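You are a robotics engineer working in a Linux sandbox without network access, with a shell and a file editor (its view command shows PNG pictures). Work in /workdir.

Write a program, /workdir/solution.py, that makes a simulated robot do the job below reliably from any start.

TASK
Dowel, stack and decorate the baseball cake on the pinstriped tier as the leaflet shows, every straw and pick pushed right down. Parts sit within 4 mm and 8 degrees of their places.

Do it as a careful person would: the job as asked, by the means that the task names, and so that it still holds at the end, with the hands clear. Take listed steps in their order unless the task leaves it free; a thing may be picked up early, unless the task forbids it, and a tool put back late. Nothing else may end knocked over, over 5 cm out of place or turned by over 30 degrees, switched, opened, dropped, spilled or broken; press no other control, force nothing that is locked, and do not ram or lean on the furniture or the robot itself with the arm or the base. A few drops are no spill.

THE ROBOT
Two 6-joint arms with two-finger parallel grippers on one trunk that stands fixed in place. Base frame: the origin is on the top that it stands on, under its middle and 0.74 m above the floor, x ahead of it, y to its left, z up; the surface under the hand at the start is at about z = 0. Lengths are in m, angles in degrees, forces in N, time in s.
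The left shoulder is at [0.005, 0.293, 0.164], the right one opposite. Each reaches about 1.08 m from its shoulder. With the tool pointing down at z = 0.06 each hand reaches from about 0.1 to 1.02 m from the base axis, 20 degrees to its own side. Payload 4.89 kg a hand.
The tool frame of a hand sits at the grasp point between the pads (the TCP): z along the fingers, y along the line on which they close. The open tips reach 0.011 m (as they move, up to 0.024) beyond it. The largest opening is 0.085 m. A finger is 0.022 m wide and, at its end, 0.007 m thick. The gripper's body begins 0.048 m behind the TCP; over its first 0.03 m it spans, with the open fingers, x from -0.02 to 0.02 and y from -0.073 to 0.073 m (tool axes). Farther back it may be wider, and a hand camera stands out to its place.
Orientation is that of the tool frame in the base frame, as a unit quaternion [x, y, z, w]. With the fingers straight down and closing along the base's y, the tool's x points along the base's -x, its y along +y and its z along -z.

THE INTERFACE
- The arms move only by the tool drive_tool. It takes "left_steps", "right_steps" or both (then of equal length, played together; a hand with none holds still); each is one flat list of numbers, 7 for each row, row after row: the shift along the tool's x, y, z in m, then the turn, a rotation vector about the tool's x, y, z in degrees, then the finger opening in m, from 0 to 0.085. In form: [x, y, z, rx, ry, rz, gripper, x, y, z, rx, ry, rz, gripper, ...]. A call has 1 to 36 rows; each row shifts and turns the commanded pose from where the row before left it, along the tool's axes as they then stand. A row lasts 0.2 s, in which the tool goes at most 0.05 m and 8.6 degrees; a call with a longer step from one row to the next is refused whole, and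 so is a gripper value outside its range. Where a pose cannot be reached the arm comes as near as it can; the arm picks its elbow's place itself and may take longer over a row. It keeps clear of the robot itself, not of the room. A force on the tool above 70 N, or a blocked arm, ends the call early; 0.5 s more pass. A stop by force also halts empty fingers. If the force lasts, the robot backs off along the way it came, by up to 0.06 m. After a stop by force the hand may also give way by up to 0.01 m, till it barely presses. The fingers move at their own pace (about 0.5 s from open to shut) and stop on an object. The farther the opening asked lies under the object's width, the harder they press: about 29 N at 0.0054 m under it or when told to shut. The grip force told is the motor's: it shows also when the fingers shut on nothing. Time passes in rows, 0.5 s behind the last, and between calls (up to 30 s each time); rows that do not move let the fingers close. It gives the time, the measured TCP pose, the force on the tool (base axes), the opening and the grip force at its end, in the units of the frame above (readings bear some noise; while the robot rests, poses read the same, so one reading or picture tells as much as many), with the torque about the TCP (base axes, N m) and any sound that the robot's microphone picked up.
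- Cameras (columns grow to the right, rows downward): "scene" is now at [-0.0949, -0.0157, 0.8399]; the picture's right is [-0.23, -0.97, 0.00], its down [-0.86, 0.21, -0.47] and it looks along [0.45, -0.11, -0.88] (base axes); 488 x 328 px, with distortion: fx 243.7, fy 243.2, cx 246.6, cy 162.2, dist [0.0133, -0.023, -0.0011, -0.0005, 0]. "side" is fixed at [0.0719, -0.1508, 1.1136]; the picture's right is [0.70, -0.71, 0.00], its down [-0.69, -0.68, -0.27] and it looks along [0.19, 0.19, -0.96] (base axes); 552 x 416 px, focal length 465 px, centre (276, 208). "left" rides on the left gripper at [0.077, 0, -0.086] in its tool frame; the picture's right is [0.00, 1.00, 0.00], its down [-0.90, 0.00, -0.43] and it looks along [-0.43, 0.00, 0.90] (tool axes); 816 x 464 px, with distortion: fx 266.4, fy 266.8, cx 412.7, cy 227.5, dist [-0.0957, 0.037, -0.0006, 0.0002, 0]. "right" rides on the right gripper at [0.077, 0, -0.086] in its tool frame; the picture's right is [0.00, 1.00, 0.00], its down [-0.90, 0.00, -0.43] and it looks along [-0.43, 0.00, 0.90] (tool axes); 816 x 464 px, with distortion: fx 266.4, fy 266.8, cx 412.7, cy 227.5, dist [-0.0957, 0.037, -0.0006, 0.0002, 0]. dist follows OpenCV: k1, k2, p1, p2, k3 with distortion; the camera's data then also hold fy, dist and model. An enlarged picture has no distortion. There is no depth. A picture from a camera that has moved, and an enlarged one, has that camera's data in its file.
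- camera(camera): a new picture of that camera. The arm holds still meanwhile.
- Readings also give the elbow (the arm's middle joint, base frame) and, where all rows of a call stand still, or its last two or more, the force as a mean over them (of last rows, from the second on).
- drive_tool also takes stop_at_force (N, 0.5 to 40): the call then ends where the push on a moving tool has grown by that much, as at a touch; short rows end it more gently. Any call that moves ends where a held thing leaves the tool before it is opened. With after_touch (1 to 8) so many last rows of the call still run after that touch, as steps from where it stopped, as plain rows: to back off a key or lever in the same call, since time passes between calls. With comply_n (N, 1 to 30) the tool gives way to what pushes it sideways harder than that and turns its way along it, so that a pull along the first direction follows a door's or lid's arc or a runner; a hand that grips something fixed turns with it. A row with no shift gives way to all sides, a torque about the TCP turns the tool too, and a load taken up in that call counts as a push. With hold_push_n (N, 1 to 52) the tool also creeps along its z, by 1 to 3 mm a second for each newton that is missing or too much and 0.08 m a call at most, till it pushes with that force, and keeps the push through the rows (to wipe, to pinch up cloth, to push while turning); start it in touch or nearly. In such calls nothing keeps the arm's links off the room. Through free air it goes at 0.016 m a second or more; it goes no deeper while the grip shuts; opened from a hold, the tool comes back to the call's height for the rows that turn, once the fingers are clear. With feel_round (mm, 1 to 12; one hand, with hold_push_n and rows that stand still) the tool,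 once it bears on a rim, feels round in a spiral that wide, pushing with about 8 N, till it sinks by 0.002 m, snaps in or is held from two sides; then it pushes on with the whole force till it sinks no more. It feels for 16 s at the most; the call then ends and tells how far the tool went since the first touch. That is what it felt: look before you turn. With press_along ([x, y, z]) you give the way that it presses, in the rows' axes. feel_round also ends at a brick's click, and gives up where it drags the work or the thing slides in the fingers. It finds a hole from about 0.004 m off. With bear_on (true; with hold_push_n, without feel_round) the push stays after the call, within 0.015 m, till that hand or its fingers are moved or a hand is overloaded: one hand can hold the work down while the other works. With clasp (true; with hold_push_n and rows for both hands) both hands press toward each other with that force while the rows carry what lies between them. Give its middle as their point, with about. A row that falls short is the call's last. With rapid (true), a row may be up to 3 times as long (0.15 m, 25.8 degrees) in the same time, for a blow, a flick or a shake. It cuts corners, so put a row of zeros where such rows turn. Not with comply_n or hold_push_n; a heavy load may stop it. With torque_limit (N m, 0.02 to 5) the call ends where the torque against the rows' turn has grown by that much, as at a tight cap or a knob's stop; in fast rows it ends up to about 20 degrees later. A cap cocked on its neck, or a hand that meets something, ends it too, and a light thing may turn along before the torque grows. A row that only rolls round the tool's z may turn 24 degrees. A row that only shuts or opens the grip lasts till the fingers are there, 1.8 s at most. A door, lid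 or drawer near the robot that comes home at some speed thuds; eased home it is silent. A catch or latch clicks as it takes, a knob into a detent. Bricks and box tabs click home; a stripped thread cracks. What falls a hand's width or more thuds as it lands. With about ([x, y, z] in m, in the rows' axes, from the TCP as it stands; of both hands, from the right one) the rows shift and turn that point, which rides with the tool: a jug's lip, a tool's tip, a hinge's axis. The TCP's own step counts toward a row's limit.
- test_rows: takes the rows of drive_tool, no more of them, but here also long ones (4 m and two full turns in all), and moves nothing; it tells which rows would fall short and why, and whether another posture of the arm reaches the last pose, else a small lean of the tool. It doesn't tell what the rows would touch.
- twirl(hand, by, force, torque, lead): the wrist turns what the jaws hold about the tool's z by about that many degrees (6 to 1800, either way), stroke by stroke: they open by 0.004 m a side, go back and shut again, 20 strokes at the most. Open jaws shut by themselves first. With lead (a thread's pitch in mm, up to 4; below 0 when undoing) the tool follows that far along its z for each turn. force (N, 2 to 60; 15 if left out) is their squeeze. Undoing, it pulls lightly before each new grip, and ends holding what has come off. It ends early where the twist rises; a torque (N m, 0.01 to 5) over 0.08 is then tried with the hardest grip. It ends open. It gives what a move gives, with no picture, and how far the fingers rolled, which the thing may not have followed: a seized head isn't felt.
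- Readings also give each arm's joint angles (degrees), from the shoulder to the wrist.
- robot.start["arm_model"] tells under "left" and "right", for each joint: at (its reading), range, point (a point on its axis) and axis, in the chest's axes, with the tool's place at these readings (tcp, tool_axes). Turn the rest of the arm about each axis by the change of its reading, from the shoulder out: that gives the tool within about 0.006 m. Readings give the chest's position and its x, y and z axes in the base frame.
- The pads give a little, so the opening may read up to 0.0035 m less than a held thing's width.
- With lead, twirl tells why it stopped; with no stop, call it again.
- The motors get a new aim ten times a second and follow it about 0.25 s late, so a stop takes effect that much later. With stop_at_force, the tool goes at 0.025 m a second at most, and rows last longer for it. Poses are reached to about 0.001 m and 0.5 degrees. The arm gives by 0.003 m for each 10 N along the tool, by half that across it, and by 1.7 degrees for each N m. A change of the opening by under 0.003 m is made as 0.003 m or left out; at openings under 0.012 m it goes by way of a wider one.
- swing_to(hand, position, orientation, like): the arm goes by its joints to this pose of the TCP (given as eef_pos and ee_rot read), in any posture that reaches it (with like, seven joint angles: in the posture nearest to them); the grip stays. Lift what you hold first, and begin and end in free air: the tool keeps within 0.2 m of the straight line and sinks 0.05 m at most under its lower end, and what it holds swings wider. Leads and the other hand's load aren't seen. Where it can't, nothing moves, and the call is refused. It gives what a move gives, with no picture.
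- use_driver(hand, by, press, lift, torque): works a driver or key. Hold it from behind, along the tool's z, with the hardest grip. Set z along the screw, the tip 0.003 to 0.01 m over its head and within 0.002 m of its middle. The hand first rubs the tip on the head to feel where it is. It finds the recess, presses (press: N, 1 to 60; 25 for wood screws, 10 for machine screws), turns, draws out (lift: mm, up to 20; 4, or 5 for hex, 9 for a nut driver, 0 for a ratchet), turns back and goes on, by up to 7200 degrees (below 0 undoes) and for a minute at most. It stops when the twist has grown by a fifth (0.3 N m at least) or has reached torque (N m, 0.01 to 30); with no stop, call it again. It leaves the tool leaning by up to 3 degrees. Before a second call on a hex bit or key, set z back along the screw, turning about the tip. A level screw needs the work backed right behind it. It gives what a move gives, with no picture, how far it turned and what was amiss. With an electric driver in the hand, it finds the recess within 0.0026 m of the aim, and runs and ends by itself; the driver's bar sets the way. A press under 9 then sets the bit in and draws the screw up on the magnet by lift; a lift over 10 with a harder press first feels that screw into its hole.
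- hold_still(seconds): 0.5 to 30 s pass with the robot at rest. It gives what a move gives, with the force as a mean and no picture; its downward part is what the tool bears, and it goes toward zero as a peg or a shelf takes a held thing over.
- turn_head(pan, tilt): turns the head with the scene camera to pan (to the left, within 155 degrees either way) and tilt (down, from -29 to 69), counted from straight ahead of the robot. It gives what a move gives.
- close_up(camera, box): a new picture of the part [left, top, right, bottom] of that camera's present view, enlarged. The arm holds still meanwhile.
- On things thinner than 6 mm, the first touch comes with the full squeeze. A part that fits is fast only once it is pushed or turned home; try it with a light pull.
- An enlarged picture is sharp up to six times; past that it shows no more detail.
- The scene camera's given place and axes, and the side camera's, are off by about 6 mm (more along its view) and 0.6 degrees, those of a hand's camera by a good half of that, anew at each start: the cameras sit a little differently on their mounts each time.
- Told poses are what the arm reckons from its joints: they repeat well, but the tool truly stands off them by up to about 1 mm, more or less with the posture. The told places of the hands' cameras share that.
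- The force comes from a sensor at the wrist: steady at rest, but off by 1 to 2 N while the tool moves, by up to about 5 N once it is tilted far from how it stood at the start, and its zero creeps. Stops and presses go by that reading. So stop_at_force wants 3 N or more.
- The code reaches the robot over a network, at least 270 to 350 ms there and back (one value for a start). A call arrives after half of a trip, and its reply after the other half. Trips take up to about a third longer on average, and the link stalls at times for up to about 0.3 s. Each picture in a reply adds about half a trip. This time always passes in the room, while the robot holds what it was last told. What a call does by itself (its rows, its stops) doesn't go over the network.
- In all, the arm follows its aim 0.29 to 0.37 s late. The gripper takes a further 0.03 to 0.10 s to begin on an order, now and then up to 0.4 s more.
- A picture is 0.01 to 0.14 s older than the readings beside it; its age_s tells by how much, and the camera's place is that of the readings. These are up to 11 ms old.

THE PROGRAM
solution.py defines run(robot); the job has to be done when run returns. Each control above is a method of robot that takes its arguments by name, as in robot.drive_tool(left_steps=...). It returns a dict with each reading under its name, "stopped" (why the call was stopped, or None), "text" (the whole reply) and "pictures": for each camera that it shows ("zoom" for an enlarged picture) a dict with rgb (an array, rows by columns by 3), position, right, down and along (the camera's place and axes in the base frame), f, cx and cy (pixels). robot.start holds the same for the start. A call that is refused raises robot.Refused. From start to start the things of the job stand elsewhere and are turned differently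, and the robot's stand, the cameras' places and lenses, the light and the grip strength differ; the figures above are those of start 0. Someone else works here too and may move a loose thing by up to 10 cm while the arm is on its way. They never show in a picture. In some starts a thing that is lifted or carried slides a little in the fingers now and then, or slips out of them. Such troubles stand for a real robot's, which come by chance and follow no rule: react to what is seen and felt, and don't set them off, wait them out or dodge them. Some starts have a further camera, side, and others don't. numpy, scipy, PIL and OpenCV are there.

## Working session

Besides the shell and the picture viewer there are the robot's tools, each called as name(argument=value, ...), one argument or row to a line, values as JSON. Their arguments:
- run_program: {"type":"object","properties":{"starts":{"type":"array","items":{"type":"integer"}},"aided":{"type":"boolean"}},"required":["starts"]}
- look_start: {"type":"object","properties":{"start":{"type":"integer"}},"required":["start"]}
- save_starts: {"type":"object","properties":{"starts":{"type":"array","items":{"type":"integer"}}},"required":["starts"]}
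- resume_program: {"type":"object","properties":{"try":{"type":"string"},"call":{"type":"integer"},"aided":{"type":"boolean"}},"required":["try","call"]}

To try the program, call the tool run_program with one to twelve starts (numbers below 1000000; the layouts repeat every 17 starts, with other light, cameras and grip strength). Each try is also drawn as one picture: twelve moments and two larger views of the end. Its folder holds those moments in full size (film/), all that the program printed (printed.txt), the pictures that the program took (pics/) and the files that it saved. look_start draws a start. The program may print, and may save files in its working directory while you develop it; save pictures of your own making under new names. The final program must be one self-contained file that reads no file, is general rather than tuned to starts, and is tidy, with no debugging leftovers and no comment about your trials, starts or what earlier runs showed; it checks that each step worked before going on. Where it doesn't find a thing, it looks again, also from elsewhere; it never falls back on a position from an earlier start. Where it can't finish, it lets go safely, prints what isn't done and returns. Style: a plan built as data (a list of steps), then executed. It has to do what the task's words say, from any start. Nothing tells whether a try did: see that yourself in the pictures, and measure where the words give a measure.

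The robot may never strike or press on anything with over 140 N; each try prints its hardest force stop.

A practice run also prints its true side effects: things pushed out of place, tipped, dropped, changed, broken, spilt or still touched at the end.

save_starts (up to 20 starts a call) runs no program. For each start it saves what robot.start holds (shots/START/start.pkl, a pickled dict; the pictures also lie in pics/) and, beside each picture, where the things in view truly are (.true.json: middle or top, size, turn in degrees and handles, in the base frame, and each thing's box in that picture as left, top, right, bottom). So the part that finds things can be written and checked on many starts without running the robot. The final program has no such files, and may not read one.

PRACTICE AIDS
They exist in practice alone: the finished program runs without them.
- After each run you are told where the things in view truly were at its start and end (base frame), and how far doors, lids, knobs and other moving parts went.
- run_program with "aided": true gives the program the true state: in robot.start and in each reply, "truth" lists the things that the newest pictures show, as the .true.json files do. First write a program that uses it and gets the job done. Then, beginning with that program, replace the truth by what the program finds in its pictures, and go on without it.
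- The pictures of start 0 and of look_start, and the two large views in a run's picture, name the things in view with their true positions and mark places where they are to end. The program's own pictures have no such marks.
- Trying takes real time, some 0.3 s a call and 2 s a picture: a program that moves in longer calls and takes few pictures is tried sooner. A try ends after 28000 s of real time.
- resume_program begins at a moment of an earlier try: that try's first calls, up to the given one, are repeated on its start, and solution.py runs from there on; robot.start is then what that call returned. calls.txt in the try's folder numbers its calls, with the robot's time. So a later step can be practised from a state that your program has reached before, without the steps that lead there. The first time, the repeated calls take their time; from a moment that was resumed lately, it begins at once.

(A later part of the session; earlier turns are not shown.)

```bash
cd /workdir && cat src/p8_grass.py src/p9m_room.py src/p9z_plan.py src/dev.py; cat /tmp/e.py | head -60
```

```text
# ---------------------------------------------------------------- the grass tier

CLASP_OPENING, CLASP_HEIGHT, CLASP_PUSH, STAND_OFF = 0.07, 0.031, 8.0, 0.012
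CLASP_LEANS = (22, 26, 30, 38, 46, -12, -22)
CARRY_HEIGHT = 0.218
ROD_DITHER = [np.zeros(3)] + ring(0.0035, range(0, 360, 60)) + ring(0.0065, range(30, 390, 40))


@dataclass(frozen=True)
class Side:
    """How one hand's open fingers lie against the grass tier."""
    azimuth: float
    lean: float         # outward; above 0 with the camera on the inside, else on the outside

    def pose(self, foot, twist=0.0, stand_off=0.0):
        sine, cosine = np.sin(np.radians(abs(self.lean))), np.cos(np.radians(self.lean))
        reach, azimuth = finger_reach(CLASP_OPENING), self.azimuth + twist
        radius = np.sqrt(GRASS_RADIUS ** 2 - CLASP_OPENING ** 2 / 4) + reach * sine + 0.011 * cosine - 0.004
        height = CLASP_HEIGHT + reach * cosine - 0.011 * sine
        return (foot + (radius + stand_off) * toward(azimuth) + height * UP,
                fingers_down(azimuth + 180 * (self.lean > 0), self.lean))

    def postures(self, arm, stations):
        return arm.solve(*map(np.array, zip(*(self.pose(*station) for station in stations))))


def clasp_stations(start, goal, twist):
    """The tier's way as (foot, twist, stand-off of the hands)."""
    high = [at_height(foot, CARRY_HEIGHT) for foot in (start, goal)]
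    return [(start, 0, STAND_OFF), (start, 0, 0), (start + 0.09 * UP, 0, STAND_OFF),
            *((high[0] + share * (high[1] - high[0]), share * twist, 0) for share in np.linspace(0, 1, 5)),
            (goal + 0.05 * UP, twist, STAND_OFF), (goal, twist, 0), (goal, twist, STAND_OFF)]


def crowding(gap):
    """The cost of tight gaps; inf if one is too tight."""
    cost = ((np.maximum(0.015 - gap, 0) / 0.005) ** 2).sum(-1)
    return np.where((gap < LEAST_GAP + 0.0005).any(-1), np.inf, cost)


def plan_clasp(rig, grass, goal, twist):
    """The best way to carry the tier between both hands, as (cost, sides, twist), or None."""
    stations, options = clasp_stations(grass.foot, goal, twist), []
    for hand, offset in zip(rig.hands, (0, 180)):
        sides = [Side(azimuth + offset, lean) for azimuth in range(0, 360, 6) for lean in CLASP_LEANS]
        joints = np.array([side.postures(hand.arm, stations) for side in sides])
        fluent = np.flatnonzero(abs(np.diff(joints, axis=1)).max((1, 2)) < 60)
        space = hand.space([grass], partner=False)
        gap = space.gaps(joints[fluent].reshape(-1, 6), CLASP_OPENING).reshape(-1, len(stations), LOAD + 1).min(1)
        gap[:, HOUSING] = np.minimum(gap[:, HOUSING], space.shoulder_gap(hand.joints[0], joints[fluent, -1, 0]))
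        cost = crowding(gap) + np.maximum(25 - joints[fluent, :, 2].min(1), 0) / 5
        options.append([(c + 3 * (sides[i].lean < 0) + abs(abs(sides[i].lean) - 36) / 20, sides[i], joints[i])
                        for c, i in zip(cost, fluent) if np.isfinite(c)])
    pairs = [(a, b) for a, b in itertools.product(*options)
             if b[1].azimuth - a[1].azimuth == 180 and max(a[1].lean, b[1].lean) > 0]
    best = None
    for a, b in sorted(pairs, key=lambda pair: pair[0][0] + pair[1][0]):
        if best and best[0] <= a[0] + b[0]:
            break
        bodies = [hand.arm.body(option[2], CLASP_OPENING)[:2] for hand, option in zip(rig.hands, (a, b))]
        gap = gap_between(*bodies[0], *bodies[1]).min()
        cost = a[0] + b[0] + (max(0.03 - gap, 0) / 0.01) ** 2
        if gap > 0.008 and (best is None or cost < best[0]):
            best = (cost, (a[1], b[1]), twist)
    return best


def best_clasp(rig):
    """The cost, the hands' sides and the turn for stacking the grass tier."""
    grass, base = rig.the('grass'), rig.the('base')
    least = wrap(base.yaw - grass.yaw, 120)
    plans = [plan_clasp(rig, grass, base.top, twist)
             for twist in (least, least - 120 * np.sign(least)) if abs(twist) < 95]
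    return min(filter(None, plans), key=lambda plan: plan[0] + abs(plan[2]) / 20, default=(np.inf, None, 0))


def rehearse_grass(rig):
    grass, base = rig.the('grass'), rig.the('base')
    cost = 0.0 if grass.placed else best_clasp(rig)[0]
    grass.foot, grass.yaw, grass.on = base.top, base.yaw, base
    return cost


class Clasp:
    """Both hands, with the grass tier between their open fingers."""

    def __init__(self, rig, sides):
        self.rig, self.sides, self.grass = rig, dict(zip(rig.hands, sides)), rig.the('grass')
        self.eye = min(rig.hands, key=lambda hand: abs(self.sides[hand].lean - 28))
        self.held_span = None

    middle = property(lambda self: (self.rig.left.position + self.rig.right.position) / 2)
    span = property(lambda self: apart(self.rig.left.position, self.rig.right.position))
    force = property(lambda self: self.rig.left.force + self.rig.right.force)

    @property
    def firm(self):
        left, right = self.rig.hands
        return (left.force - right.force) @ unit(left.position - right.position) / 2 > 0.75 * CLASP_PUSH

    def poses(self, rise, stand_off):
        return {hand: side.pose(self.grass.foot + rise * UP, 0, stand_off) for hand, side in self.sides.items()}

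    def move(self, poses, step, **options):
        """Takes each hand straight to its pose."""
        for _ in range(4):
            way = max(np.linalg.norm(position - hand.position) for hand, (position, _) in poses.items())
            shares = np.r_[eased(np.array([0, way / step + 1e-6])), 1, 1]
            stopped = self.rig.drive({hand: hand.between(*pose, shares) for hand, pose in poses.items()},
                                     **options)
            self.eye.check(stopped)
            if not stopped:
                return

    def sight(self):
        """Notes where the tier stands, by a picture from between the fingers."""
        view = close_up(self.eye, self.grass.top, 0.07)
        keepv(view, 'clasp')  # dev
        seen = fit_tier(view, self.grass, 0.007)
        if seen is None:
            raise Trouble('the grass tier is not where it was')
        note('grass', ((seen.foot - self.grass.foot) * 1000).round(1), round(seen.yaw - self.grass.yaw, 1))  # dev
        self.grass.foot = seen.foot

    def sight_held(self):
        """Notes how far the held tier has sunk and turned between the hands; tells whether it was seen."""
        view = close_up(self.eye, self.grass.top - 0.008 * UP, 0.06)
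        keepv(view, 'held_grass')  # dev
        seen = fit_squeezed_grass(view, self.grass)
        if seen:
            note('held', ((seen.foot - self.grass.foot) * 1000).round(1), round(seen.yaw - self.grass.yaw, 1), seen.foot, round(seen.yaw, 1), brief(tr(self.rig, 'grass')))  # dev
            self.grass.foot, self.grass.yaw = at_height(self.grass.foot, seen.foot[2]), seen.yaw
        return seen is not None

    def reach(self):
        """Brings the hands above the tier."""
        above = {hand: hand.arm.solve(*pose)[0] for hand, pose in self.poses(0.09, STAND_OFF).items()}
        first, second = sorted(above, key=lambda hand: -hand.arm.distance(self.grass.foot))
        for hand in above:
            hand.opening = CLASP_OPENING
        second.make_way(np.linspace(first.joints, above[first], 8))
        first.travel(above[first])
        if second.way_to(above[second])[1] < -0.005:
            first.make_way(densely(second.way_to(above[second], partner=False)[0] or [above[second]] * 2)[::-3])
            second.travel(above[second])
            first.travel(above[first], shoo=False)
        else:
            second.travel(above[second], shoo=False)

    def close(self):
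        """Lowers the hands beside the tier and presses them against it."""
        self.sight()
        self.move(self.poses(0, STAND_OFF), 0.004, stop_at_force=5)
        self.sight()
        self.move(self.poses(0, 0.002), 0.002)
        if not self.press():
            raise Trouble('the hands find nothing between them')
        self.held_span = self.span

    def press(self):
        """Lets the hands press on the spot till they hold firmly; tells whether they do."""
        for _ in range(3):
            self.play(np.zeros(3), 0.0, np.zeros(12))
            if self.firm:
                return True
        return False

    def open(self):
        """Takes the hands apart and up."""
        self.held_span = None
        self.move({hand: (hand.position + STAND_OFF * unit(at_height(hand.position - self.middle, 0)), hand.axes)
                   for hand in self.sides}, 0.004)
        rise = max(self.grass.top[2] + 0.08 - self.middle[2], 0.02)
        self.move({hand: (hand.position + rise * UP, hand.axes) for hand in self.sides}, 0.02)

    def play(self, shift, twist, parts):
        """One call that shifts and turns the tier in these parts, with both hands pressing on it."""
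        rig, grass, steps = self.rig, self.grass, {}
        for hand in rig.hands:
            axes, rows = hand.axes, []
            for part in parts:
                rows += [*(axes.T @ shift * part), *(axes.T @ UP * twist * part), CLASP_OPENING]
                axes = turn('z', twist * part) @ axes
            steps[f'{hand.name}_steps'] = np.round(rows, 6).tolist()
        about = rig.right.axes.T @ (grass.foot + CLASP_HEIGHT * UP - rig.right.position)
        before, axes = self.middle, self.eye.axes
        stopped = rig.call('drive_tool', **steps, about=about.tolist(), clasp=True,
                           hold_push_n=CLASP_PUSH)['stopped']
        turned = heading((self.eye.axes @ axes.T)[:, 0])
        grass.foot = self.middle + turn('z', turned) @ (grass.foot - before)
        grass.yaw += turned
        note('carry', (stopped or '')[:30], grass.foot, round(self.span * 1000, 1), rig.left.force, rig.right.force)  # dev
        if self.held_span and self.span < self.held_span - 0.008:
            self.note_fall()
        self.eye.check(stopped)
        return stopped

    def note_fall(self):
        base = self.rig.the('base')
        self.held_span = None
        if apart(self.grass.foot, base.foot) < 0.012:
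            self.grass.foot, self.grass.on = base.top, base
        else:
            self.grass.foot = at_height(self.grass.foot, 0.0)
        raise Trouble('the grass tier has slipped out')

    def carry(self, foot, yaw=None, step=0.007):
        """Takes the tier straight to this place and yaw, in short legs."""
        for _ in range(30):
            shift, twist = foot - self.grass.foot, 0.0 if yaw is None else yaw - self.grass.yaw
            rows = max(np.linalg.norm(shift) / step, np.hypot(*shift[:2]) / 0.0035, abs(twist) / 1.5, 1e-6)
            legs = np.ceil(rows / 14)
            parts = np.diff(eased(np.array([0, rows / legs])), prepend=0) / legs
            stopped = self.play(shift, twist, parts)
            if np.hypot(*shift[:2]) > 0.01 and not self.firm:
                self.press()
            if not stopped and legs == 1:
                break
        if np.linalg.norm(foot - self.grass.foot) > 0.006:
            raise Trouble('the hands fall short with the grass tier')

    def lift(self, height, step=0.007):
        self.carry(at_height(self.grass.foot, height), step=step)

    def lower(self, height, step):
        """Goes down in steps, giving way sideways, till something takes the weight; tells whether it did."""
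        free, aim = self.force, self.grass.foot.copy()
        while aim[2] > height + 1e-4:
            push = self.force - free
            if np.hypot(*push[:2]) > 2:
                aim += 0.0007 * unit(at_height(push, 0))
            aim[2] = max(aim[2] - step, height)
            self.carry(aim, step=0.004)
            if (self.force - free)[2] > 3.5:
                return True
        return False

    def bring_over(self, foot, yaw):
        """Takes the tier to a place high above this one, checking on the way that it is still held well."""
        for place, place_yaw in ((self.grass.foot, self.grass.yaw), (foot, yaw)):
            self.carry(at_height(place, CARRY_HEIGHT), place_yaw)
            if not self.sight_held():
                raise Trouble('the grass tier is not seen between the hands')
            if self.grass.foot[2] < CARRY_HEIGHT - 0.004:
                self.lift(CARRY_HEIGHT)

    def thread(self, rod, yaw):
        """Lowers the tier over the rod."""
        for offset in ROD_DITHER:
            self.carry(rod.top + offset + 0.007 * UP, yaw, step=0.003)
            if not self.lower(rod.top[2] - 0.01, 0.0017):
                self.lower(BASE_TOP + 0.026, 0.008)
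                if self.grass.foot[2] < BASE_TOP + 0.035:
                    return
            self.lift(rod.top[2] + 0.009, step=0.004)
            self.sight_held()
        raise Trouble('the grass tier does not find the rod')

    def land(self, height, yaw):
        """Sets the tier down, softly, from a little above."""
        if self.sight_held():
            self.carry(at_height(self.grass.foot, height + 0.006), yaw, step=0.004)
        self.lower(height - 0.004, 0.0013)
        self.grass.foot = at_height(self.grass.foot, height)

    def put_back(self, start):
        if apart(self.grass.foot, start.foot) > 0.01:
            self.lift(CARRY_HEIGHT + 0.01)
            self.carry(at_height(start.foot, CARRY_HEIGHT + 0.01), start.yaw)
        self.lift(min(self.grass.foot[2], start.foot[2] + 0.03))
        self.land(start.foot[2], start.yaw)


def sits_right(tier, base, period):
    return (tier.placed and apart(tier.foot, base.foot) < 0.005
            and abs(wrap(tier.yaw - base.yaw, period)) < 5)


def move_grass(rig):
    """Carries the grass tier onto the base tier, or only turns it if it is there already."""
    grass, base, rod = rig.the('grass'), rig.the('base'), rig.the('rod')
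    _, sides, twist = best_clasp(rig)
    if sides is None:
        raise Trouble('the hands cannot both get at the grass tier')
    note(sides, twist)  # dev
    clasp, yaw = Clasp(rig, sides), grass.yaw + twist
    clasp.reach()
    start = replace(grass)
    try:
        clasp.close()
        clasp.lift(start.foot[2] + 0.012, step=0.003)
        if not grass.placed:
            clasp.bring_over(rod.foot, yaw)
            clasp.thread(rod, yaw)
        clasp.land(BASE_TOP, yaw)
        grass.on = base
    except Trouble:
        if clasp.held_span:
            clasp.put_back(start)
        raise
    finally:
        clasp.open()


def stack_grass(rig):
    grass, base = rig.the('grass'), rig.the('base')
    examine(rig.hands, grass)
    if not sits_right(grass, base, 120):
        move_grass(rig)
        examine(rig.hands, grass)
    note('stacked', (grass.foot - base.foot)[:2] * 1000, wrap(grass.yaw - base.yaw, 120), brief(tr(rig, 'grass', 'pinstr')))  # dev
    if not sits_right(grass, base, 120):
        raise Trouble('the grass tier does not sit right')


# ---------------------------------------------------------------- making room

BOARD_RADIUS, PUSH_RADIUS, PUSH_HEIGHT, PUSH_OPENING = 0.123, 0.131, 0.0275, 0.03
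TOO_TIGHT = 16


def rehearse(rig, steps, spot):
    """The costs of as many of the steps in a row as the arms could do with the cake at this spot."""
    base, saved = rig.the('base'), [replace(thing) for thing in rig.things]
    rig.shift(base, replace(base, foot=spot))
    costs = list(itertools.takewhile(lambda cost: cost < TOO_TIGHT,
                                     (step.rehearse(rig, *step.arguments) for step in steps)))
    for thing, was in zip(rig.things, saved):
        vars(thing).update(vars(was))
    return costs


def way_is_free(rig, spot):
    """Whether the cake's board can slide straight to this spot."""
    base, room = rig.the('base'), rig.room
    posts = [p for thing in rig.things if thing not in (base, *rig.riders(base)) for p in thing.posts()]
    way = np.linspace(base.foot, spot, 12) + 0.005 * UP
    gaps = np.minimum.reduce([gap_to_posts(way, posts + MAST + [hand.arm.column() for hand in rig.hands]),
                              room.leaflet_foot - way[:, 0], way[:, 1] - room.right_wall,
                              room.neighbour - way[:, 1]]) - BOARD_RADIUS
    return gaps.min() > min(0.008, gaps[0] - 0.001)


def push_job(rig, spot):
    """The fingers stand behind the board, leaning away from the cake."""
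    base = rig.the('base')
    behind_board = -(PUSH_RADIUS + 0.014) * unit(spot - base.foot)
    return Job(Visit(base.foot + behind_board + 0.042 * UP, 0.16, PUSH_OPENING, []),
               Visit(spot + behind_board + 0.042 * UP, 0.16, PUSH_OPENING, [], [base, *rig.riders(base)]),
               [heading(behind_board)], [0], tilts=(-6,))


def slide_cake(rig, spot):
    base = rig.the('base')
    way, stance = unit(spot - base.foot), choose_stance(rig, push_job(rig, spot))
    hand, axes, start = stance.hand, stance.pick_axes, stance.job.pick.spot
    hand.opening = PUSH_OPENING
    hand.travel(stance.picking[-1])
    try:
        hand.go(start, axes, step=0.008, stop_at_force=6)
        hand.go(at_height(start, PUSH_HEIGHT), axes, step=0.002, stop_at_force=4)
        if hand.position[2] > PUSH_HEIGHT + 0.003:
            raise Trouble('the fingers do not get down beside the board')
        hand.go(at_height(spot - PUSH_RADIUS * way, PUSH_HEIGHT), axes, step=0.003, stop_at_force=18)
    except Trouble:
        rig.barred_ways.append(way)
        raise
    finally:
        pushed = max((hand.position - base.foot) @ way + PUSH_RADIUS, 0)
        note('pushed', pushed, hand.force, hand.position)  # dev
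        rig.shift(base, replace(base, foot=base.foot + pushed * way))
        hand.go(hand.position - 0.014 * way * (pushed > 0) + 0.005 * UP, step=0.005)
        hand.rise(stance.job.place.rise)
    examine(rig.hands, base)


def make_room(rig, steps):
    """If the cake stands too near a shoulder for the next step, slides it to where most steps can be done."""
    foot = rig.the('base').foot
    if rehearse(rig, steps[:1], foot):
        return
    ticks = np.arange(-0.165, 0.17, 0.015)
    shifts = [np.array([x, y, 0]) for x in ticks for y in ticks if 0.02 < np.hypot(x, y) < 0.17]
    spots = [foot + shift for shift in shifts if all(unit(shift) @ way < 0.995 for way in rig.barred_ways)]
    merits = [(sum(TOO_TIGHT + 4 - cost for cost in rehearse(rig, steps, spot)) - 200 * apart(spot, foot), spot)
              for spot in spots if way_is_free(rig, spot) and least_cost(rig, push_job(rig, spot)) < TOO_TIGHT]
    merit, spot = max(merits, key=lambda pair: pair[0], default=(-np.inf, foot))
    note('room', len(merits), merit, spot - foot)  # dev
    if merit > -200 * apart(spot, foot):
        slide_cake(rig, spot)


# ---------------------------------------------------------------- the plan

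@dataclass
class Step:
    name: str
    perform: callable
    rehearse: callable = None
    arguments: tuple = ()
    concerns: tuple = ()        # what is looked at anew before another attempt
    attempts: int = 4
    vital: bool = True          # whether the later steps build on it


def stick_steps(kind, tier, holes, turn=0.0):
    return [Step(f'{kind} {number}' if len(holes) > 1 else kind, set_stick, rehearse_stick,
                 (Seat(kind, tier, hole, turn),), (kind, 'base', tier), vital=kind in RACKS[0])
            for number, hole in enumerate(holes, 1)]


PLAN = [
    Step('finding the parts', find_things, attempts=2),
    Step('checking the cameras', check_cameras),
    Step('measuring the parts', measure_things),
    *stick_steps('long straw', 'base', STRAW_HOLES),
    *stick_steps('rod', 'base', [np.zeros(3)]),
    Step('grass tier', stack_grass, rehearse_grass, concerns=('base', 'grass'), attempts=8),
    *stick_steps('short straw', 'grass', GRASS_HOLES),
    Step('ball', stack_ball, rehearse_ball, concerns=('base', 'ball'), attempts=8),
    *stick_steps('candle', 'base', CANDLE_HOLES),
    *stick_steps('red pennant', 'base', PENNANT_HOLES[:1], -90),
    *stick_steps('yellow pennant', 'base', PENNANT_HOLES[1:], 90),
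    *stick_steps('star', 'ball', [np.zeros(3)], 90),
]


def let_go(rig):
    """Sets down whatever a hand still holds, on what lies under it."""
    for hand in rig.hands:
        if hand.held and hand.gripping:
            hand.feel(at_height(hand.position, 0.03), step=0.002)
        if hand.held:
            hand.release(min(hand.width + 0.02, 0.085))
            hand.rise(0.05)


def review(rig, kinds):
    """Looks anew at these tiers, and at the racks of these sticks."""
    for kind in dict.fromkeys(kinds):
        things = rig.all(kind) if kind in TOPS else [stick.on for stick in rig.all(kind, placed=False)]
        for thing in things[:1]:
            try:
                examine(rig.hands, thing)
            except Trouble as trouble:
                print(trouble)


def clear_hands(rig):
    """Lets go, and takes any hand that is near the cake up and away."""
    let_go(rig)
    for hand, base in itertools.product(rig.hands, rig.all('base')):
        hand.keep_clear(base.foot + np.outer((0.05, 0.15, 0.25), UP), np.full(3, 0.14))


def achieve(rig, steps):
    """Tries the first of the steps till it has worked; tells whether it has."""
    step = steps[0]
    for attempt in range(step.attempts):
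        note('==', step.name)  # dev
        try:
            let_go(rig)
            if attempt:
                review(rig, step.concerns)
            if step.rehearse:
                make_room(rig, steps)
            step.perform(rig, *step.arguments)
            save_world(rig, 'w_' + step.name.replace(' ', '_'))  # dev
            return True
        except Trouble as trouble:
            print(f'{step.name}: {trouble}')
            note('TROUBLE', trouble)  # dev
    return False


def run(robot):
    rig = Rig(robot)
    DEV['rig'] = rig  # dev
    left_to_do = list(PLAN)
    left_to_do = DEV.get('resume', lambda rig, steps: steps)(rig, left_to_do)  # dev
    left_out = []
    while left_to_do:
        if achieve(rig, left_to_do):
            left_to_do.pop(0)
        elif left_to_do[0].vital:
            break
        else:
            left_out.append(left_to_do.pop(0))
    try:
        clear_hands(rig)
    except Trouble as trouble:
        print(f'clearing the hands: {trouble}')
    undone = [step.name for step in left_out + left_to_do]
    print('not done: ' + ', '.join(undone) if undone else 'done')


import pickle, time
np.set_printoptions(precision=4, suppress=True, linewidth=170, legacy='1.25')
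DEV = dict(n=0, rig=None, log=None)
def note(*a):
    if DEV['log'] is None: DEV['log'] = open('log.txt', 'w')
    print('%4.0f' % (DEV['rig'].state['time_s'] if DEV['rig'] else 0), *a, file=DEV['log'], flush=True)
def tr(rig, *names):
    t = rig.state.get('truth') or []
    t = t['things'] if isinstance(t, dict) else t
    return [x for x in t if any(n in x['name'] for n in names)]
def brief(ts): return ' '.join('%s%s y%s t%s z%s' % (t['name'][:4], t['centre'], t['yaw'], t['tilt'], t['foot_top_z']) for t in ts)
def keepv(view, name, **more):
    d = {k: x for k, x in view.__dict__.items() if k not in ('tones', '_logs')}; d['rgb'] = cv2.imencode('.png', view.rgb[:, :, ::-1])[1]
    DEV['n'] += 1
    pickle.dump(dict(view=d, truth=DEV['rig'] and DEV['rig'].state.get('truth'), **more), open('%03d_%s.pkl' % (DEV['n'], name.replace(' ', '_')), 'wb'))
def save_world(rig, name):
    ts = rig.things
    pickle.dump(dict(things=[(t.kind, t.foot, t.yaw, ts.index(t.on) if t.on else None) for t in ts], room=astuple(rig.room), lenses={k: dict(p, rgb=np.array(p['rgb'].shape)) for k, p in rig.lenses.items() if k in ('left', 'right')},
                     hands=[(h.mount, h.grey, h.opening) for h in rig.hands], time=rig.state['time_s']), open(name + '.world', 'wb'))
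def load_world(rig, w):
    rig.things = [Thing(k, np.array(f), y) for k, f, y, _ in w['things']]
    for t, x in zip(rig.things, w['things']): t.on = None if x[3] is None else rig.things[x[3]]
    rig.room = Room(*(np.delete(w['room'], 1) if len(w['room']) == 5 else w['room'])); rig.lenses = {k: dict(p, rgb=np.zeros(p['rgb'], np.uint8) if p['rgb'].ndim == 1 else p['rgb']) for k, p in w['lenses'].items()}
    for h, x in zip(rig.hands, w['hands']): h.mount, h.grey, h.opening = x
def _grips(rig):
    for kind, series in (('candle', [(0.03, 0.008)]), ('red pennant', None), ('yellow pennant', None)):
        stick = rig.all(kind)[0]; k = STICKS[kind]
        pick = Visit(stick.foot + k.grip * UP, 0.05, STICK_OPENING, [stick.top - 0.003 * UP], [stick])
        job = Job(pick, pick, stick.yaw + 180 + FLAG_PLAY, [0], yaw_costs=abs(FLAG_PLAY) / 2)
        if kind == 'candle': job = Job(pick, pick)
        stance = choose_stance(rig, job); hand = stance.hand; hand.opening = STICK_OPENING
        hand.travel(stance.picking[-1])
        seen, score = fit_stick(close_up(hand, [stick.top, stick.top - 0.03 * UP], 0.035), stick)
        spot, above = seen.foot + k.grip * UP, hand.position[2]
        hand.go(at_height(spot, above - 0.008), stance.pick_axes); hand.feel(spot, stance.pick_axes, step=0.005, force=5)
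        wide = 0.03 if kind != 'yellow pennant' else 0.012
        out = []
        for o in [0.008] if series else [0.0064] * 3 + [0.006] * 6 + [0.0056] * 8 + [0.0052] * 6 + [0.0048] * 5:
            hand.grip(wide); hand.grip(o)
            if o * 1000 not in out: out.append(o * 1000)
            out.append('%.1f/%.0f' % (hand.width * 1000, hand.squeeze))
        print(kind[:3], *[x if isinstance(x, str) else '|%.1f:' % x for x in out])
        hand.grip(0.03); hand.go(at_height(hand.position, above))
PLAN[3:] = [Step('x', _grips, attempts=1)]
```

```bash
cd /workdir && cat src/p6_survey.py src/p9_ball.py; cat t_46.py t_cl.py res.sh mk.sh
```

```text
# ---------------------------------------------------------------- the survey

LOOK = {'base': (0.27, 0.125), 'grass': (0.22, 0.075), 'ball': (0.2, 0.06), 'rack': (0.3, 0.16)}


def glance(rig):
    """Wide pictures of the bench, for which the hands only rise and tilt."""
    views = [View(rig.lenses[hand.name], hand) for hand in rig.hands]
    moves = {}
    for hand in rig.hands:
        wrist = at_height(hand.position - Arm.TOOL * hand.axes[:, 2], 0.62)
        axes = fingers_down(180, np.clip(100 * (wrist[0] - 0.34), -20, 32))
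        joints = hand.arm.solve(wrist + Arm.TOOL * axes[:, 2], axes)[0]
        if np.isfinite(joints).all():
            rows = hand.along([hand.joints, joints])
            moves[hand] = rows + rows[-1:] * 2
    if moves:
        rig.drive(moves)
    for hand in rig.hands:
        view = picture(hand)
        keepv(view, 'glance_' + hand.name)  # dev
        view.grey = hand.grey = view.measure_grey()
        views[rig.hands.index(hand)].grey = hand.grey
        views.append(view)
    return views


def candidates(rig, views, kind):
    """Likely places of a kind of thing in wide pictures, where nothing else is known to stand."""
    found = [match for view in views for match in
             hints(view, kind, np.array([0.38, view.origin[1], 0]), (0.3, 0.56), 3)]
    taken = [thing for thing in rig.things if thing.kind in TOPS]
    taken += [thing for thing in rig.mistaken if thing.kind == kind]
    kept = []
    for _, thing in sorted(found, key=lambda match: -match[0]):
        if all(apart(thing.foot, other.foot) > 0.08 + 0.06 * (other.kind == 'base') for other in taken + kept):
            kept.append(thing)
    return kept


def add_findings(rig, views):
    """Adds what the pictures show of the things that are not known yet."""
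    for kind in ('base', 'grass'):
        if not rig.all(kind):
            rig.things += candidates(rig, views, kind)[:1]
    wanted = [kinds for kinds in RACKS if not rig.all(kinds[0])]
    for rack in candidates(rig, views, 'rack') if wanted else []:
        for kinds in wanted:
            fit, sticks = max((read_rack([view], rack, kinds) for view in views), key=lambda read: read[0])
            if fit > 0.7 and not rig.all(kinds[0]):
                rig.things += [rack, *sticks]
    if not rig.all('ball'):
        rig.things += candidates(rig, views, 'ball')[:1]
    rig.wide_views += views
    bound_room(rig)
    find_wall(rig)


def bound_room(rig):
    """Counts the bench beyond the things of the job as taken."""
    room, points = rig.room, []
    for thing in rig.things:
        points += [(x + r, y + r) for x, y, r, *_ in thing.posts() if thing.kind != 'ball']
    if points:
        far, left = np.max(points, axis=0)
        room.leaflet_foot, room.neighbour = far + 0.002, left + 0.025
        room.leaflet_end = min(thing.foot[1] for thing in rig.things if thing.kind in TOPS) + 0.08


def missing(rig):
    return [kind for kind in (*TOPS, RACKS[0][0], RACKS[1][0]) if not rig.all(kind)]


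def other_viewpoints(rig, around):
    """Wide pictures from one place after another, the nearest first."""
    spots = [np.array([x, y, 0.05]) for x in (0.28, 0.48) for y in np.arange(-0.75, 0.4, 0.22)
             if rig.room.right_wall + 0.1 < y]
    for spot in sorted(spots, key=lambda spot: apart(spot, around)):
        try:
            hand = go_and_look(rig.hands, spot, 0.42, ignore=rig.things)
        except Trouble:
            continue
        yield picture(hand)


def find_wall(rig):
    start = min([rig.right.position[1] - 0.03] + [y - r for thing in rig.things for _, y, r, *_ in thing.posts()])
    gap = first_line(rig.wide_views, edge(np.array([0.2, start, 0]), np.array([0.45, start, 0]), 40),
                     np.array([0.0, -1.0, 0.0]), 0.45)
    rig.room.right_wall = start - (0.06 if gap is None else gap - 0.015)


def find_leaflet(rig):
    """Moves the limits of the free bench out to the leaflet's foot and its right end."""
    room, base = rig.room, rig.the('base')
    hand = go_and_look(rig.hands, np.array([room.leaflet_foot + 0.03, base.foot[1], 0.03]), 0.4,
                       yaws=np.arange(150.0, 211, 10), ignore=rig.things)
    view = picture(hand)
    keepv(view, 'leaflet')  # dev
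    start = np.array([room.leaflet_foot - 0.01, base.foot[1], 0])
    gap = first_line([view], edge(start, start + [0, 0.25, 0], 40), np.array([1.0, 0.0, 0.0]), 0.2)
    if gap is not None:
        room.leaflet_foot = start[0] + gap - 0.003
        start = np.array([start[0] + gap, base.foot[1] - 0.17, 0])
        gap = first_faint_line(view, start, start + [0.1, 0, 0.2], np.array([0.0, 1.0, 0.0]), 0.15)
        room.leaflet_end = start[1] + gap - 0.005


def calibrate(hand):
    """Finds how the hand's camera sits, from the base tier's holes as seen from three sides."""
    base, views = hand.rig.the('base'), []
    for yaw, distance, tilt in ((180, 0.33, 1), (60, 0.22, 19), (300, 0.22, 11)):
        with suppress(Trouble):
            go_and_look([hand], base.top, distance, yaw + np.arange(-40.0, 41, 10),
                        sorted(LOOK_TILTS, key=lambda other: abs(other - tilt)))
            views.append(close_up(hand, base.top, 0.115))
            keepv(views[-1], 'cal_' + hand.name)  # dev
    mount = fit_mount(views, base)
    if mount is None:
        examine([hand], base)
        raise Trouble(f'the {hand.name} camera could not be checked against the base tier')
    hand.mount = mount
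    note('mount', hand.name, (mount[:3] * 1000).round(1), np.degrees(mount[3:]).round(2))  # dev


def measure(rig, view, thing, reach):
    """The thing as a picture places it within `reach` of where it was, or None."""
    stacked = any(rider.kind in TOPS for rider in rig.riders(thing))
    score, seen = search(view, thing.kind, thing.foot, reach, stacked)[0]
    note('measure', thing.kind, round(score, 2), ((seen.foot - thing.foot)[:2] * 1000).round())  # dev
    if score < SURE[thing.kind]:
        return None
    seen.yaw = thing.yaw + wrap(seen.yaw - thing.yaw, YAW_SEARCH[thing.kind][0])
    if thing.kind == 'rack':
        return fit_rack(view, seen)
    seen = fit_tier(view, seen, filled=[turn('z', -thing.yaw) @ (rider.foot - thing.foot) for rider in rig.things
                                        if rider.on is thing and (stacked or 'straw' not in rider.kind)])
    if seen and thing.kind == 'ball':
        seen.yaw = fit_ball_yaw(view, seen)
    return seen


def relocate(rig, thing, hand):
    """Looks for a thing that is not where it was: from here, then from elsewhere."""
    views = itertools.chain([picture(hand)], other_viewpoints(rig, thing.foot))
    stacked = any(rider.kind in TOPS for rider in rig.riders(thing))
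    others = [other for other in rig.things if other is not thing and other.on is None]
    for view in itertools.islice(views, 6):
        keepv(view, 'relocate')  # dev
        for _, seen in hints(view, thing.kind, thing.foot, 0.2, 2, stacked):
            if all(apart(seen.foot, other.foot) > 0.08 for other in others):
                seen.yaw = thing.yaw + wrap(seen.yaw - thing.yaw, YAW_SEARCH[thing.kind][0])
                rig.shift(thing, seen)
                return
    raise Trouble(f'the {thing.kind} cannot be found again')


def reread_rack(rig, view, rack):
    """Corrects where the rack's sticks stand and face, for the kinds that a close picture shows clearly."""
    sticks = rig.riders(rack)
    read = read_rack([view], rack, [stick.kind for stick in sticks])[1]
    unclear = {seen.kind for seen in read if likeness([view], seen) < 0.6}
    note('unclear', unclear)  # dev
    for stick, seen in zip(sticks, read):
        if stick.kind not in unclear:
            stick.foot, stick.yaw = seen.foot, seen.yaw


def examine(hands, thing):
    """Takes a close look at a tier or a rack and notes where it stands."""
    rig, (distance, margin) = hands[0].rig, LOOK[thing.kind]
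    for _ in range(3):
        hand = go_and_look(hands, thing.top, distance, ignore=[thing, *rig.riders(thing)])
        view = close_up(hand, thing.top, margin)
        keepv(view, 'examine_' + thing.kind)  # dev
        seen = measure(rig, view, thing, 0.025)
        if seen:
            rig.shift(thing, seen)
            if thing.kind == 'rack':
                reread_rack(rig, view, thing)
            return
        relocate(rig, thing, hand)
    raise Trouble(f'the {thing.kind} cannot be made out')


def find_the_rest(rig):
    """Looks from one place after another till nothing is missing."""
    views = other_viewpoints(rig, at_height((0.4, rig.room.right_wall + 0.2), 0))
    while missing(rig):
        view = next(views, None)
        if view is None:
            rig.mistaken.clear()
            raise Trouble('not found: ' + ', '.join(missing(rig)))
        keepv(view, 'elsewhere')  # dev
        add_findings(rig, [view])
    note('found', *['%s %s %d' % (t.kind, t.foot[:2].round(3), t.yaw) for t in rig.things if t.kind in TOPS])  # dev


def find_things(rig):
    add_findings(rig, glance(rig))
    find_the_rest(rig)


def check_cameras(rig):
    for hand in rig.hands:
        calibrate(hand)


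def measure_things(rig):
    """Takes a close look at each thing; what does not bear it is looked for elsewhere."""
    find_the_rest(rig)
    for thing in sorted((t for t in rig.things if t.kind in TOPS), key=lambda t: t.foot[1]):
        try:
            examine(rig.hands, thing)
        except OutOfReach:
            continue
        except Trouble:
            rig.mistaken.append(thing)
            rig.things = [other for other in rig.things if thing not in (other, other.on)]
            raise
    bound_room(rig)
    find_leaflet(rig)
    note('measured', *['%s %s %.1f' % (t.kind, t.foot[:2].round(4), t.yaw) for t in rig.things if t.kind in TOPS], rig.room)  # dev


# ---------------------------------------------------------------- the ball

BALL_OPENING, BALL_PINCH, BALL_SQUEEZE = 0.085, 0.0765, 9.0
BALL_GRIP, BALL_LOOK = 0.024, 0.07      # from the ball's middle back to the TCP


def ball_job(rig):
    ball, grass, rod = rig.the('ball'), rig.the('grass'), rig.the('rod')
    pick = Visit(ball.foot + BALL_MIDDLE * UP, CARRY_HEIGHT, BALL_OPENING, [ball.top], [ball], back=BALL_GRIP)
    place = Visit(at_height(rod.foot, grass.top[2] + BALL_MIDDLE), CARRY_HEIGHT - grass.top[2], BALL_OPENING,
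                  [], [ball], back=BALL_GRIP)
    return Job(pick, place, turns=[rig.the('base').yaw - ball.yaw], tilts=(0, 6, -6, 11, -11), tilt_axis='x')


def rehearse_ball(rig):
    ball, grass = rig.the('ball'), rig.the('grass')
    cost = 0.0 if ball.placed else least_cost(rig, ball_job(rig))
    ball.foot, ball.yaw, ball.on = grass.top, rig.the('base').yaw, grass
    return cost


def behind(top, axes, distance):
    """The TCP's place at this distance from the middle of a ball with this top."""
    return top + (BALL_MIDDLE - BALL_TOP) * UP - distance * axes[:, 2]


def sight_rod(stance):
    """Where the rod's top is, as seen from the pose from which the hand will also see the ball's top."""
    hand, axes, rod = stance.hand, stance.place_axes, stance.hand.rig.the('rod')
    hand.travel(stance.placing[-1])
    try:
        hand.go(behind(rod.top, axes, BALL_LOOK), axes, step=0.005, stop_at_force=5)
        view = close_up(hand, [rod.top, rod.top - 0.03 * UP], 0.025)
    finally:
        hand.rise(0.04)
    seen, score = fit_stick(view, rod)
    keepv(view, 'rod_top')  # dev
    note('rod', round(score, 2), ((seen.foot - rod.foot) * 1000).round(1))  # dev
    if score < 0.2:
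        raise Trouble('the rod is not where it was')
    return seen.top


def sight_ball(hand, ball):
    view = close_up(hand, ball.top, 0.03)
    keepv(view, 'pre_ball')  # dev
    seen = fit_tier(view, ball, 0.006)
    if seen is None:
        raise Trouble('the ball is not where it was')
    note('ball', ((seen.foot - ball.foot) * 1000).round(1))  # dev
    ball.foot = seen.foot


def pinch_ball(hand, axes, ball):
    """Centres the ball between the fingers, works them well down its sides and shuts them gently."""
    hand.feel(behind(ball.top, axes, BALL_GRIP - 0.006), axes)
    hand.go(hand.position - 0.001 * axes[:, 2])
    hand.grip(BALL_PINCH + 0.0025)
    hand.grip(BALL_OPENING)
    across = at_height(axes[:, 1], 0)
    ball.foot = ball.foot + across * ((hand.position - ball.foot - BALL_MIDDLE * UP) @ axes[:, 1]) / (across @ across)
    hand.feel(behind(ball.top, axes, BALL_GRIP - 0.01), axes, force=9)
    hand.grip(BALL_PINCH)
    note('pinch', (axes.T @ (hand.position - ball.foot - BALL_MIDDLE * UP) * 1000).round(1), hand.width, hand.squeeze)  # dev
    if hand.squeeze < BALL_SQUEEZE:
        hand.grip(BALL_PINCH - 0.003)
        note('pinch', hand.width, hand.squeeze)  # dev
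    if not hand.gripping:
        raise Trouble('the fingers have missed the ball')


def take_ball(stance):
    """Takes the ball, which is wider than the fingers open, above its widest part and lifts it straight up."""
    hand, axes, ball = stance.hand, stance.pick_axes, stance.hand.rig.the('ball')
    hand.travel(stance.picking[1])
    try:
        sight_ball(hand, ball)
        hand.go(behind(ball.top, axes, BALL_LOOK), axes, step=0.005, stop_at_force=4)
        sight_ball(hand, ball)
        hand.go(behind(ball.top, axes, BALL_GRIP + 0.012), axes, step=0.003, stop_at_force=4)
        pinch_ball(hand, axes, ball)
        hand.take(ball)
        hand.rise(0.03, step=0.004)
        hand.rise(CARRY_HEIGHT - 0.03, step=0.012)
    except Trouble:
        if not (hand.held and hand.gripping):
            hand.release(BALL_OPENING)
            hand.go(at_height(hand.position, max(hand.position[2], 0.16)))
        raise


def thread_ball(hand, axes, rod_top, seat):
    """Lowers the held ball over the rod till it sits at the height `seat`."""
    for offset in ROD_DITHER:
        level = rod_top + offset - axes @ hand.hold
        touched = (hand.feel(level + 0.008 * UP, axes, step=0.003)
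                   or hand.feel(level - 0.008 * UP, axes, step=0.0008))
        note('thread', touched, ((hand.position - level) * 1000).round(1), hand.squeeze)  # dev
        if not touched:
            hand.feel(level + (seat - rod_top[2] - 0.004) * UP, axes, force=4)
            note('seat', hand.held_foot, hand.squeeze, hand.force)  # dev
            if hand.held_foot[2] < seat + 0.012:
                return
        hand.go(level + 0.014 * UP, step=0.004)
    raise Trouble('the ball does not find the rod')


def leave_ball(hand):
    hand.release(BALL_OPENING)
    hand.go(hand.position - 0.07 * hand.axes[:, 2], step=0.012)


def return_ball(stance):
    """Sets the held ball down where it stood."""
    hand, spot = stance.hand, stance.job.pick.tcp(stance.pick_axes)
    if apart(hand.position, spot) > 0.015:
        hand.go(at_height(hand.position, spot[2] + CARRY_HEIGHT), step=0.008)
        hand.travel(stance.picking[-1], pace=0.4)
    hand.go(at_height(hand.position, spot[2] + 0.015), step=0.012)
    hand.feel(at_height(hand.position, spot[2] - 0.005))
    leave_ball(hand)


def stack_ball(rig):
    ball, grass, base = rig.the('ball'), rig.the('grass'), rig.the('base')
    if not ball.placed:
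        examine(rig.hands, ball)
        stance = choose_stance(rig, ball_job(rig))
        hand = stance.hand
        hand.opening = BALL_OPENING
        rod_top = sight_rod(stance)
        try:
            take_ball(stance)
            hand.travel(stance.placing[-1], pace=0.4)
            thread_ball(hand, stance.place_axes, rod_top, grass.top[2])
        except Trouble:
            if hand.held and hand.gripping:
                return_ball(stance)
            raise
        ball.foot, ball.yaw, ball.on = at_height(hand.held_foot, grass.top[2]), base.yaw, grass
        leave_ball(hand)
    examine(rig.hands, ball)
    note('stacked', (ball.foot - base.foot)[:2] * 1000, wrap(ball.yaw - base.yaw), brief(tr(rig, 'baseball', 'pinstr')))  # dev
    if apart(ball.foot, base.foot) > 0.006 or abs(wrap(ball.yaw - base.yaw)) > 7:
        raise Trouble('the ball does not sit right')
from dv import *
exec(open('src/dev.py').read().split('def save_world')[1].join(['def save_world','']),S.__dict__)
class Robot:
    class Refused(Exception): pass
def rig_of(d,w):
    w=pickle.load(open(d+'/'+w+'.world','rb'))
    r=Robot(); r.start=pickle.load(open('shots/0/start.pkl','rb')); rig=S.Rig(r); S.load_world(rig,w); return rig
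if __name__=='__main__':
    rig=rig_of('runs/038_start46','w_checking_the_cameras'); print(rig.room)
    ball=rig.the('ball'); h=rig.right
    for tilt in S.LOOK_TILTS:
        offset=-S.fingers_down(0,tilt)@(S.CAMERA+0.2*S.CLEAR_RAY)
        visit=S.Visit(ball.top+offset[2]*S.UP,0.0,h.opening,[ball.top],aside=offset[0])
        axes=np.array([S.fingers_down(y,tilt) for y in S.ROUND_YAWS]); J=visit.postures(h.arm,axes)[:,0]
        g=h.space(partner=False).gaps(J,h.opening); i=g.min(1).argmax(); print(tilt,J[i].round(),g[i],h.space().shoulder_gap(h.joints[0],J[i:i+1,0]))
    print(h.joints)
from dv import *
import time,sys
exec(open('src/truths.py').read(),S.__dict__)
LEAF={4:0.526,8:0.526,12:0.48}
def mk(n,s=None):
    st=pickle.load(open(f'shots/{n if s is None else s}/start.pkl','rb')); rig=S.Rig(sim.Fake(st,S.Arm)); S.true_world(rig,n)
    if n in LEAF: rig.room.leaflet_foot=LEAF[n]-0.003
    return rig
def dowel(rig):
    b=rig.the('base')
    for t,h in zip(rig.all('long straw'),S.STRAW_HOLES): t.foot=b.point(h,0.012); t.on=b
    r=rig.the('rod'); r.foot=b.foot+0.012*S.UP; r.on=b
if __name__=='__main__':
  for n,to in [(n,None) for n in range(17)]+[(4,(0.373,-0.5)),(8,(0.385,-0.47)),(12,(0.36,-0.555)),(4,(0.39,-0.43)),(8,(0.395,-0.425)),(12,(0.355,-0.431))]:
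    rig=mk(n); b,g=rig.the('base'),rig.the('grass')
    if to: b.foot=np.array([*to,0])
    dowel(rig); t0=time.time(); d=S.wrap(b.yaw-g.yaw,120); out=[]
    for tw_ in ([d,d-np.sign(d)*120] if abs(d)>30 else [d]):
        p=S.plan_clasp(rig,g,b.top,tw_); out.append(p and 'c%.1f az%d l%d,%d tw%d'%(p[0],p[1][0].azimuth,p[1][0].lean,p[1][1].lean,p[2]))
    print(n,to,out,'%.1fs'%(time.time()-t0))
#!/bin/sh
# res.sh RUN STEPNAME : build a solution that goes on after that step
cd /workdir; n=$(echo "$2" | tr ' ' '_'); w=runs/$1/w_$n.world; [ -f $w ] || w=runs/$1/w.world
cat > /tmp/r.py <<F
def _resume(rig, steps):
    load_world(rig, pickle.loads(WORLD)); return steps[[s.name for s in steps].index('$2') + 1:]
DEV['resume'] = _resume
_Rig = Rig
def Rig(robot):
    robot.start.setdefault('pictures', {}); return _Rig(robot)
F
./mkw.sh $w /tmp/r.py; python3 -c "
import pickle,solution; w=pickle.load(open('$w','rb')); t=w.get('time')
if t: print([l for l in open('runs/$1/calls.txt') if float(l.split()[1])<=t+0.05][-1])"
#!/bin/sh
cd /workdir; cat src/p[0-9]*.py src/dev.py "$@" > solution.py
```

```bash
cd /workdir && for s in 42 50 52; do echo == $s; cat runs/043_start$s/printed.txt | cut -c1-900; done; for s in 36 42 43 44 47 49 50 51 52 54; do echo == $s; grep -A4 "pre red\|pre yellow\|pre star" runs/041_start$s/log.txt | grep "grip\|pre " | tr '\n' ';'; echo; done
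```

```text
== 42
can |8.0: 12.9/20
red |6.4: 7.1/0 6.4/0 7.1/0 |6.0: 6.4/0 6.4/0 6.0/1 6.0/0 6.0/0 6.0/0 |5.6: 6.0/0 6.0/0 6.4/0 5.5/3 6.0/0 6.0/0 6.0/0 6.0/0 |5.2: 5.5/4 6.0/0 6.0/0 6.0/0 6.0/0 5.5/5 |4.8: 5.5/6 5.5/6 5.5/5 5.5/5 5.5/6
yel |6.4: 6.0/0 6.0/0 6.0/0 |6.0: 6.0/0 6.4/0 6.9/0 6.0/1 6.0/0 6.0/0 |5.6: 6.0/0 6.0/0 6.4/0 5.5/2 6.0/0 6.0/0 6.0/0 6.0/0 |5.2: 5.5/4 6.0/0 6.0/0 6.0/0 5.5/5 6.0/0 |4.8: 5.5/5 5.5/6 5.5/6 5.5/6 5.5/6
done
== 50
can |8.0: 12.8/21
red |6.4: 7.2/0 6.4/0 7.2/0 |6.0: 6.4/0 6.8/0 6.0/1 6.0/0 6.0/0 6.0/0 |5.6: 6.4/0 5.6/3 6.0/0 6.0/0 6.0/0 6.4/0 5.6/4 6.0/0 |5.2: 6.0/0 6.0/0 5.6/4 6.0/0 6.0/0 6.0/0 |4.8: 5.6/4 5.6/6 5.6/6 5.6/6 5.6/6
yel |6.4: 6.0/1 6.0/1 6.4/0 |6.0: 6.8/0 6.0/2 6.0/1 6.4/1 6.4/0 6.0/3 |5.6: 6.0/1 6.0/0 6.4/0 6.0/3 6.0/0 6.0/0 6.4/0 5.6/4 |5.2: 6.0/1 6.0/0 5.6/6 6.0/0 6.0/0 6.0/0 |4.8: 5.6/5 5.6/6 5.6/6 5.6/6 5.6/6
done
== 52
can |8.0: 13.0/23
red |6.4: 6.5/0 6.8/0 6.1/1 |6.0: 6.1/0 6.1/0 6.1/0 6.5/0 6.8/0 6.1/1 |5.6: 6.1/1 6.1/0 6.1/0 6.5/0 5.8/4 6.1/0 6.1/0 6.1/0 |5.2: 5.8/5 5.8/0 5.8/0 5.0/0 4.7/0 5.0/0 |4.8: 4.7/0 5.8/0 5.0/0 4.7/0 3.6/4
yel |6.4: 6.1/0 6.1/0 6.1/0 |6.0: 6.5/0 6.5/0 6.1/2 6.1/0 6.1/0 6.1/0 |5.6: 6.5/0 5.8/4 6.1/0 6.1/0 6.1/0 6.5/0 5.8/3 6.1/0 |5.2: 6.1/0 5.8/5 6.1/0 6.1/0 5.8/6 6.1/0 |4.8: 5.8/6 5.8/6 5.8/7 5.8/6 5.8/7
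done
== 36
1027 pre red pennant 0.72 1.0 [-0.8  4.3];1034 grip False 0.0057 3.8;1070 pre yellow pennant 0.76 1.0 [ 1.3 -3.8];1078 grip False 0.0057 4.3;1110 pre star 0.73 1.0 [0.1 0.6];1118 grip False 0.0068 18.0;
== 42
 866 pre red pennant 0.53 1.0 [-1.4  4.7]; 874 grip False 0.0039 30.1; 911 pre yellow pennant 0.7 1.0 [ 1.  -3.6]; 919 grip False 0.0055 5.6; 995 pre star 0.72 1.0 [0.5 1.3];1003 grip False 0.0076 10.4;
== 43
 865 pre red pennant 0.68 1.0 [-0.4  4.3]; 873 grip False 0.0056 4.9; 910 pre yellow pennant 0.66 1.0 [-2.7 -4.5]; 918 grip False 0.0056 4.9; 950 pre star 0.79 1.0 [-1.2  0.3]; 958 grip False 0.0076 9.7;
== 44
 857 pre red pennant 0.72 1.0 [2.1 3.6]; 865 grip False 0.0036 29.6; 906 pre yellow pennant 0.76 1.0 [-1.2 -3.8]; 913 grip False 0.0056 5.6; 978 pre yellow pennant 0.73 1.0 [-1.8 -3.5]; 986 grip False 0.0056 6.6;1041 pre star 0.96 1.0 [-1.  0.];1050 grip False 0.0064 9.9;
== 47
 922 pre red pennant 0.72 1.0 [-1.1  4.8]; 931 grip False 0.0048 18.3; 966 pre yellow pennant 0.76 1.0 [ 0.6 -4.2]; 974 grip False 0.0056 3.4; 975 grip False 0.0056 3.3; 977 grip False 0.0052 17.8;1010 pre star 0.77 1.0 [-0.6  1. ];1019 grip False 0.0072 9.8;
== 49
 914 pre red pennant 0.67 1.0 [1.5 3.8]; 922 grip False 0.0048 19.7; 961 pre yellow pennant 0.59 0.88 [-2.  -5.2]; 969 grip False 0.0054 3.9;1003 pre star 0.72 1.0 [ 0.1 -1. ];1011 grip False 0.0068 16.7;
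== 50
 870 pre red pennant 0.65 1.0 [1.  5.3]; 877 grip False 0.0032 29.8; 927 pre yellow pennant 0.67 1.0 [ 0.9 -5.5]; 934 grip False 0.0056 5.8; 966 pre star 0.67 1.0 [ 1.3 -0.4]; 974 grip False 0.0056 24.4;
== 51
 845 pre red pennant 0.7 1.0 [-1.6  2.4]; 852 grip False 0.0039 21.7; 887 pre yellow pennant 0.62 1.0 [ 2.4 -5.4]; 894 grip False 0.0055 4.0; 929 pre star 0.92 1.0 [ 0.9 -1.8]; 936 grip False 0.0062 18.9;
== 52
 871 pre red pennant 0.7 1.0 [1.  6.6]; 879 grip False 0.0032 33.4; 900 pre red pennant 0.31 1.0 [-1.2  5.8]; 907 grip False 0.0032 3.5; 928 pre red pennant 0.28 0.04 [0.5 7.4]; 942 pre red pennant 0.28 0.04 [0.5 8.3]; 950 pre yellow pennant 0.7 0.88 [-1.5 -3.7]; 957 grip False 0.0058 6.1; 990 pre star 0.78 1.0 [0.  1.3]; 997 grip False 0.0047 28.4;
== 54
 920 pre red pennant 0.74 0.88 [-0.6  4.9]; 928 grip False 0.0043 24.9; 968 pre yellow pennant 0.63 1.0 [ 1.6 -4. ]; 976 grip False 0.0056 4.4;1017 pre star 0.7 1.0 [ 0.3 -0.2];1024 grip False 0.0059 20.1;
```

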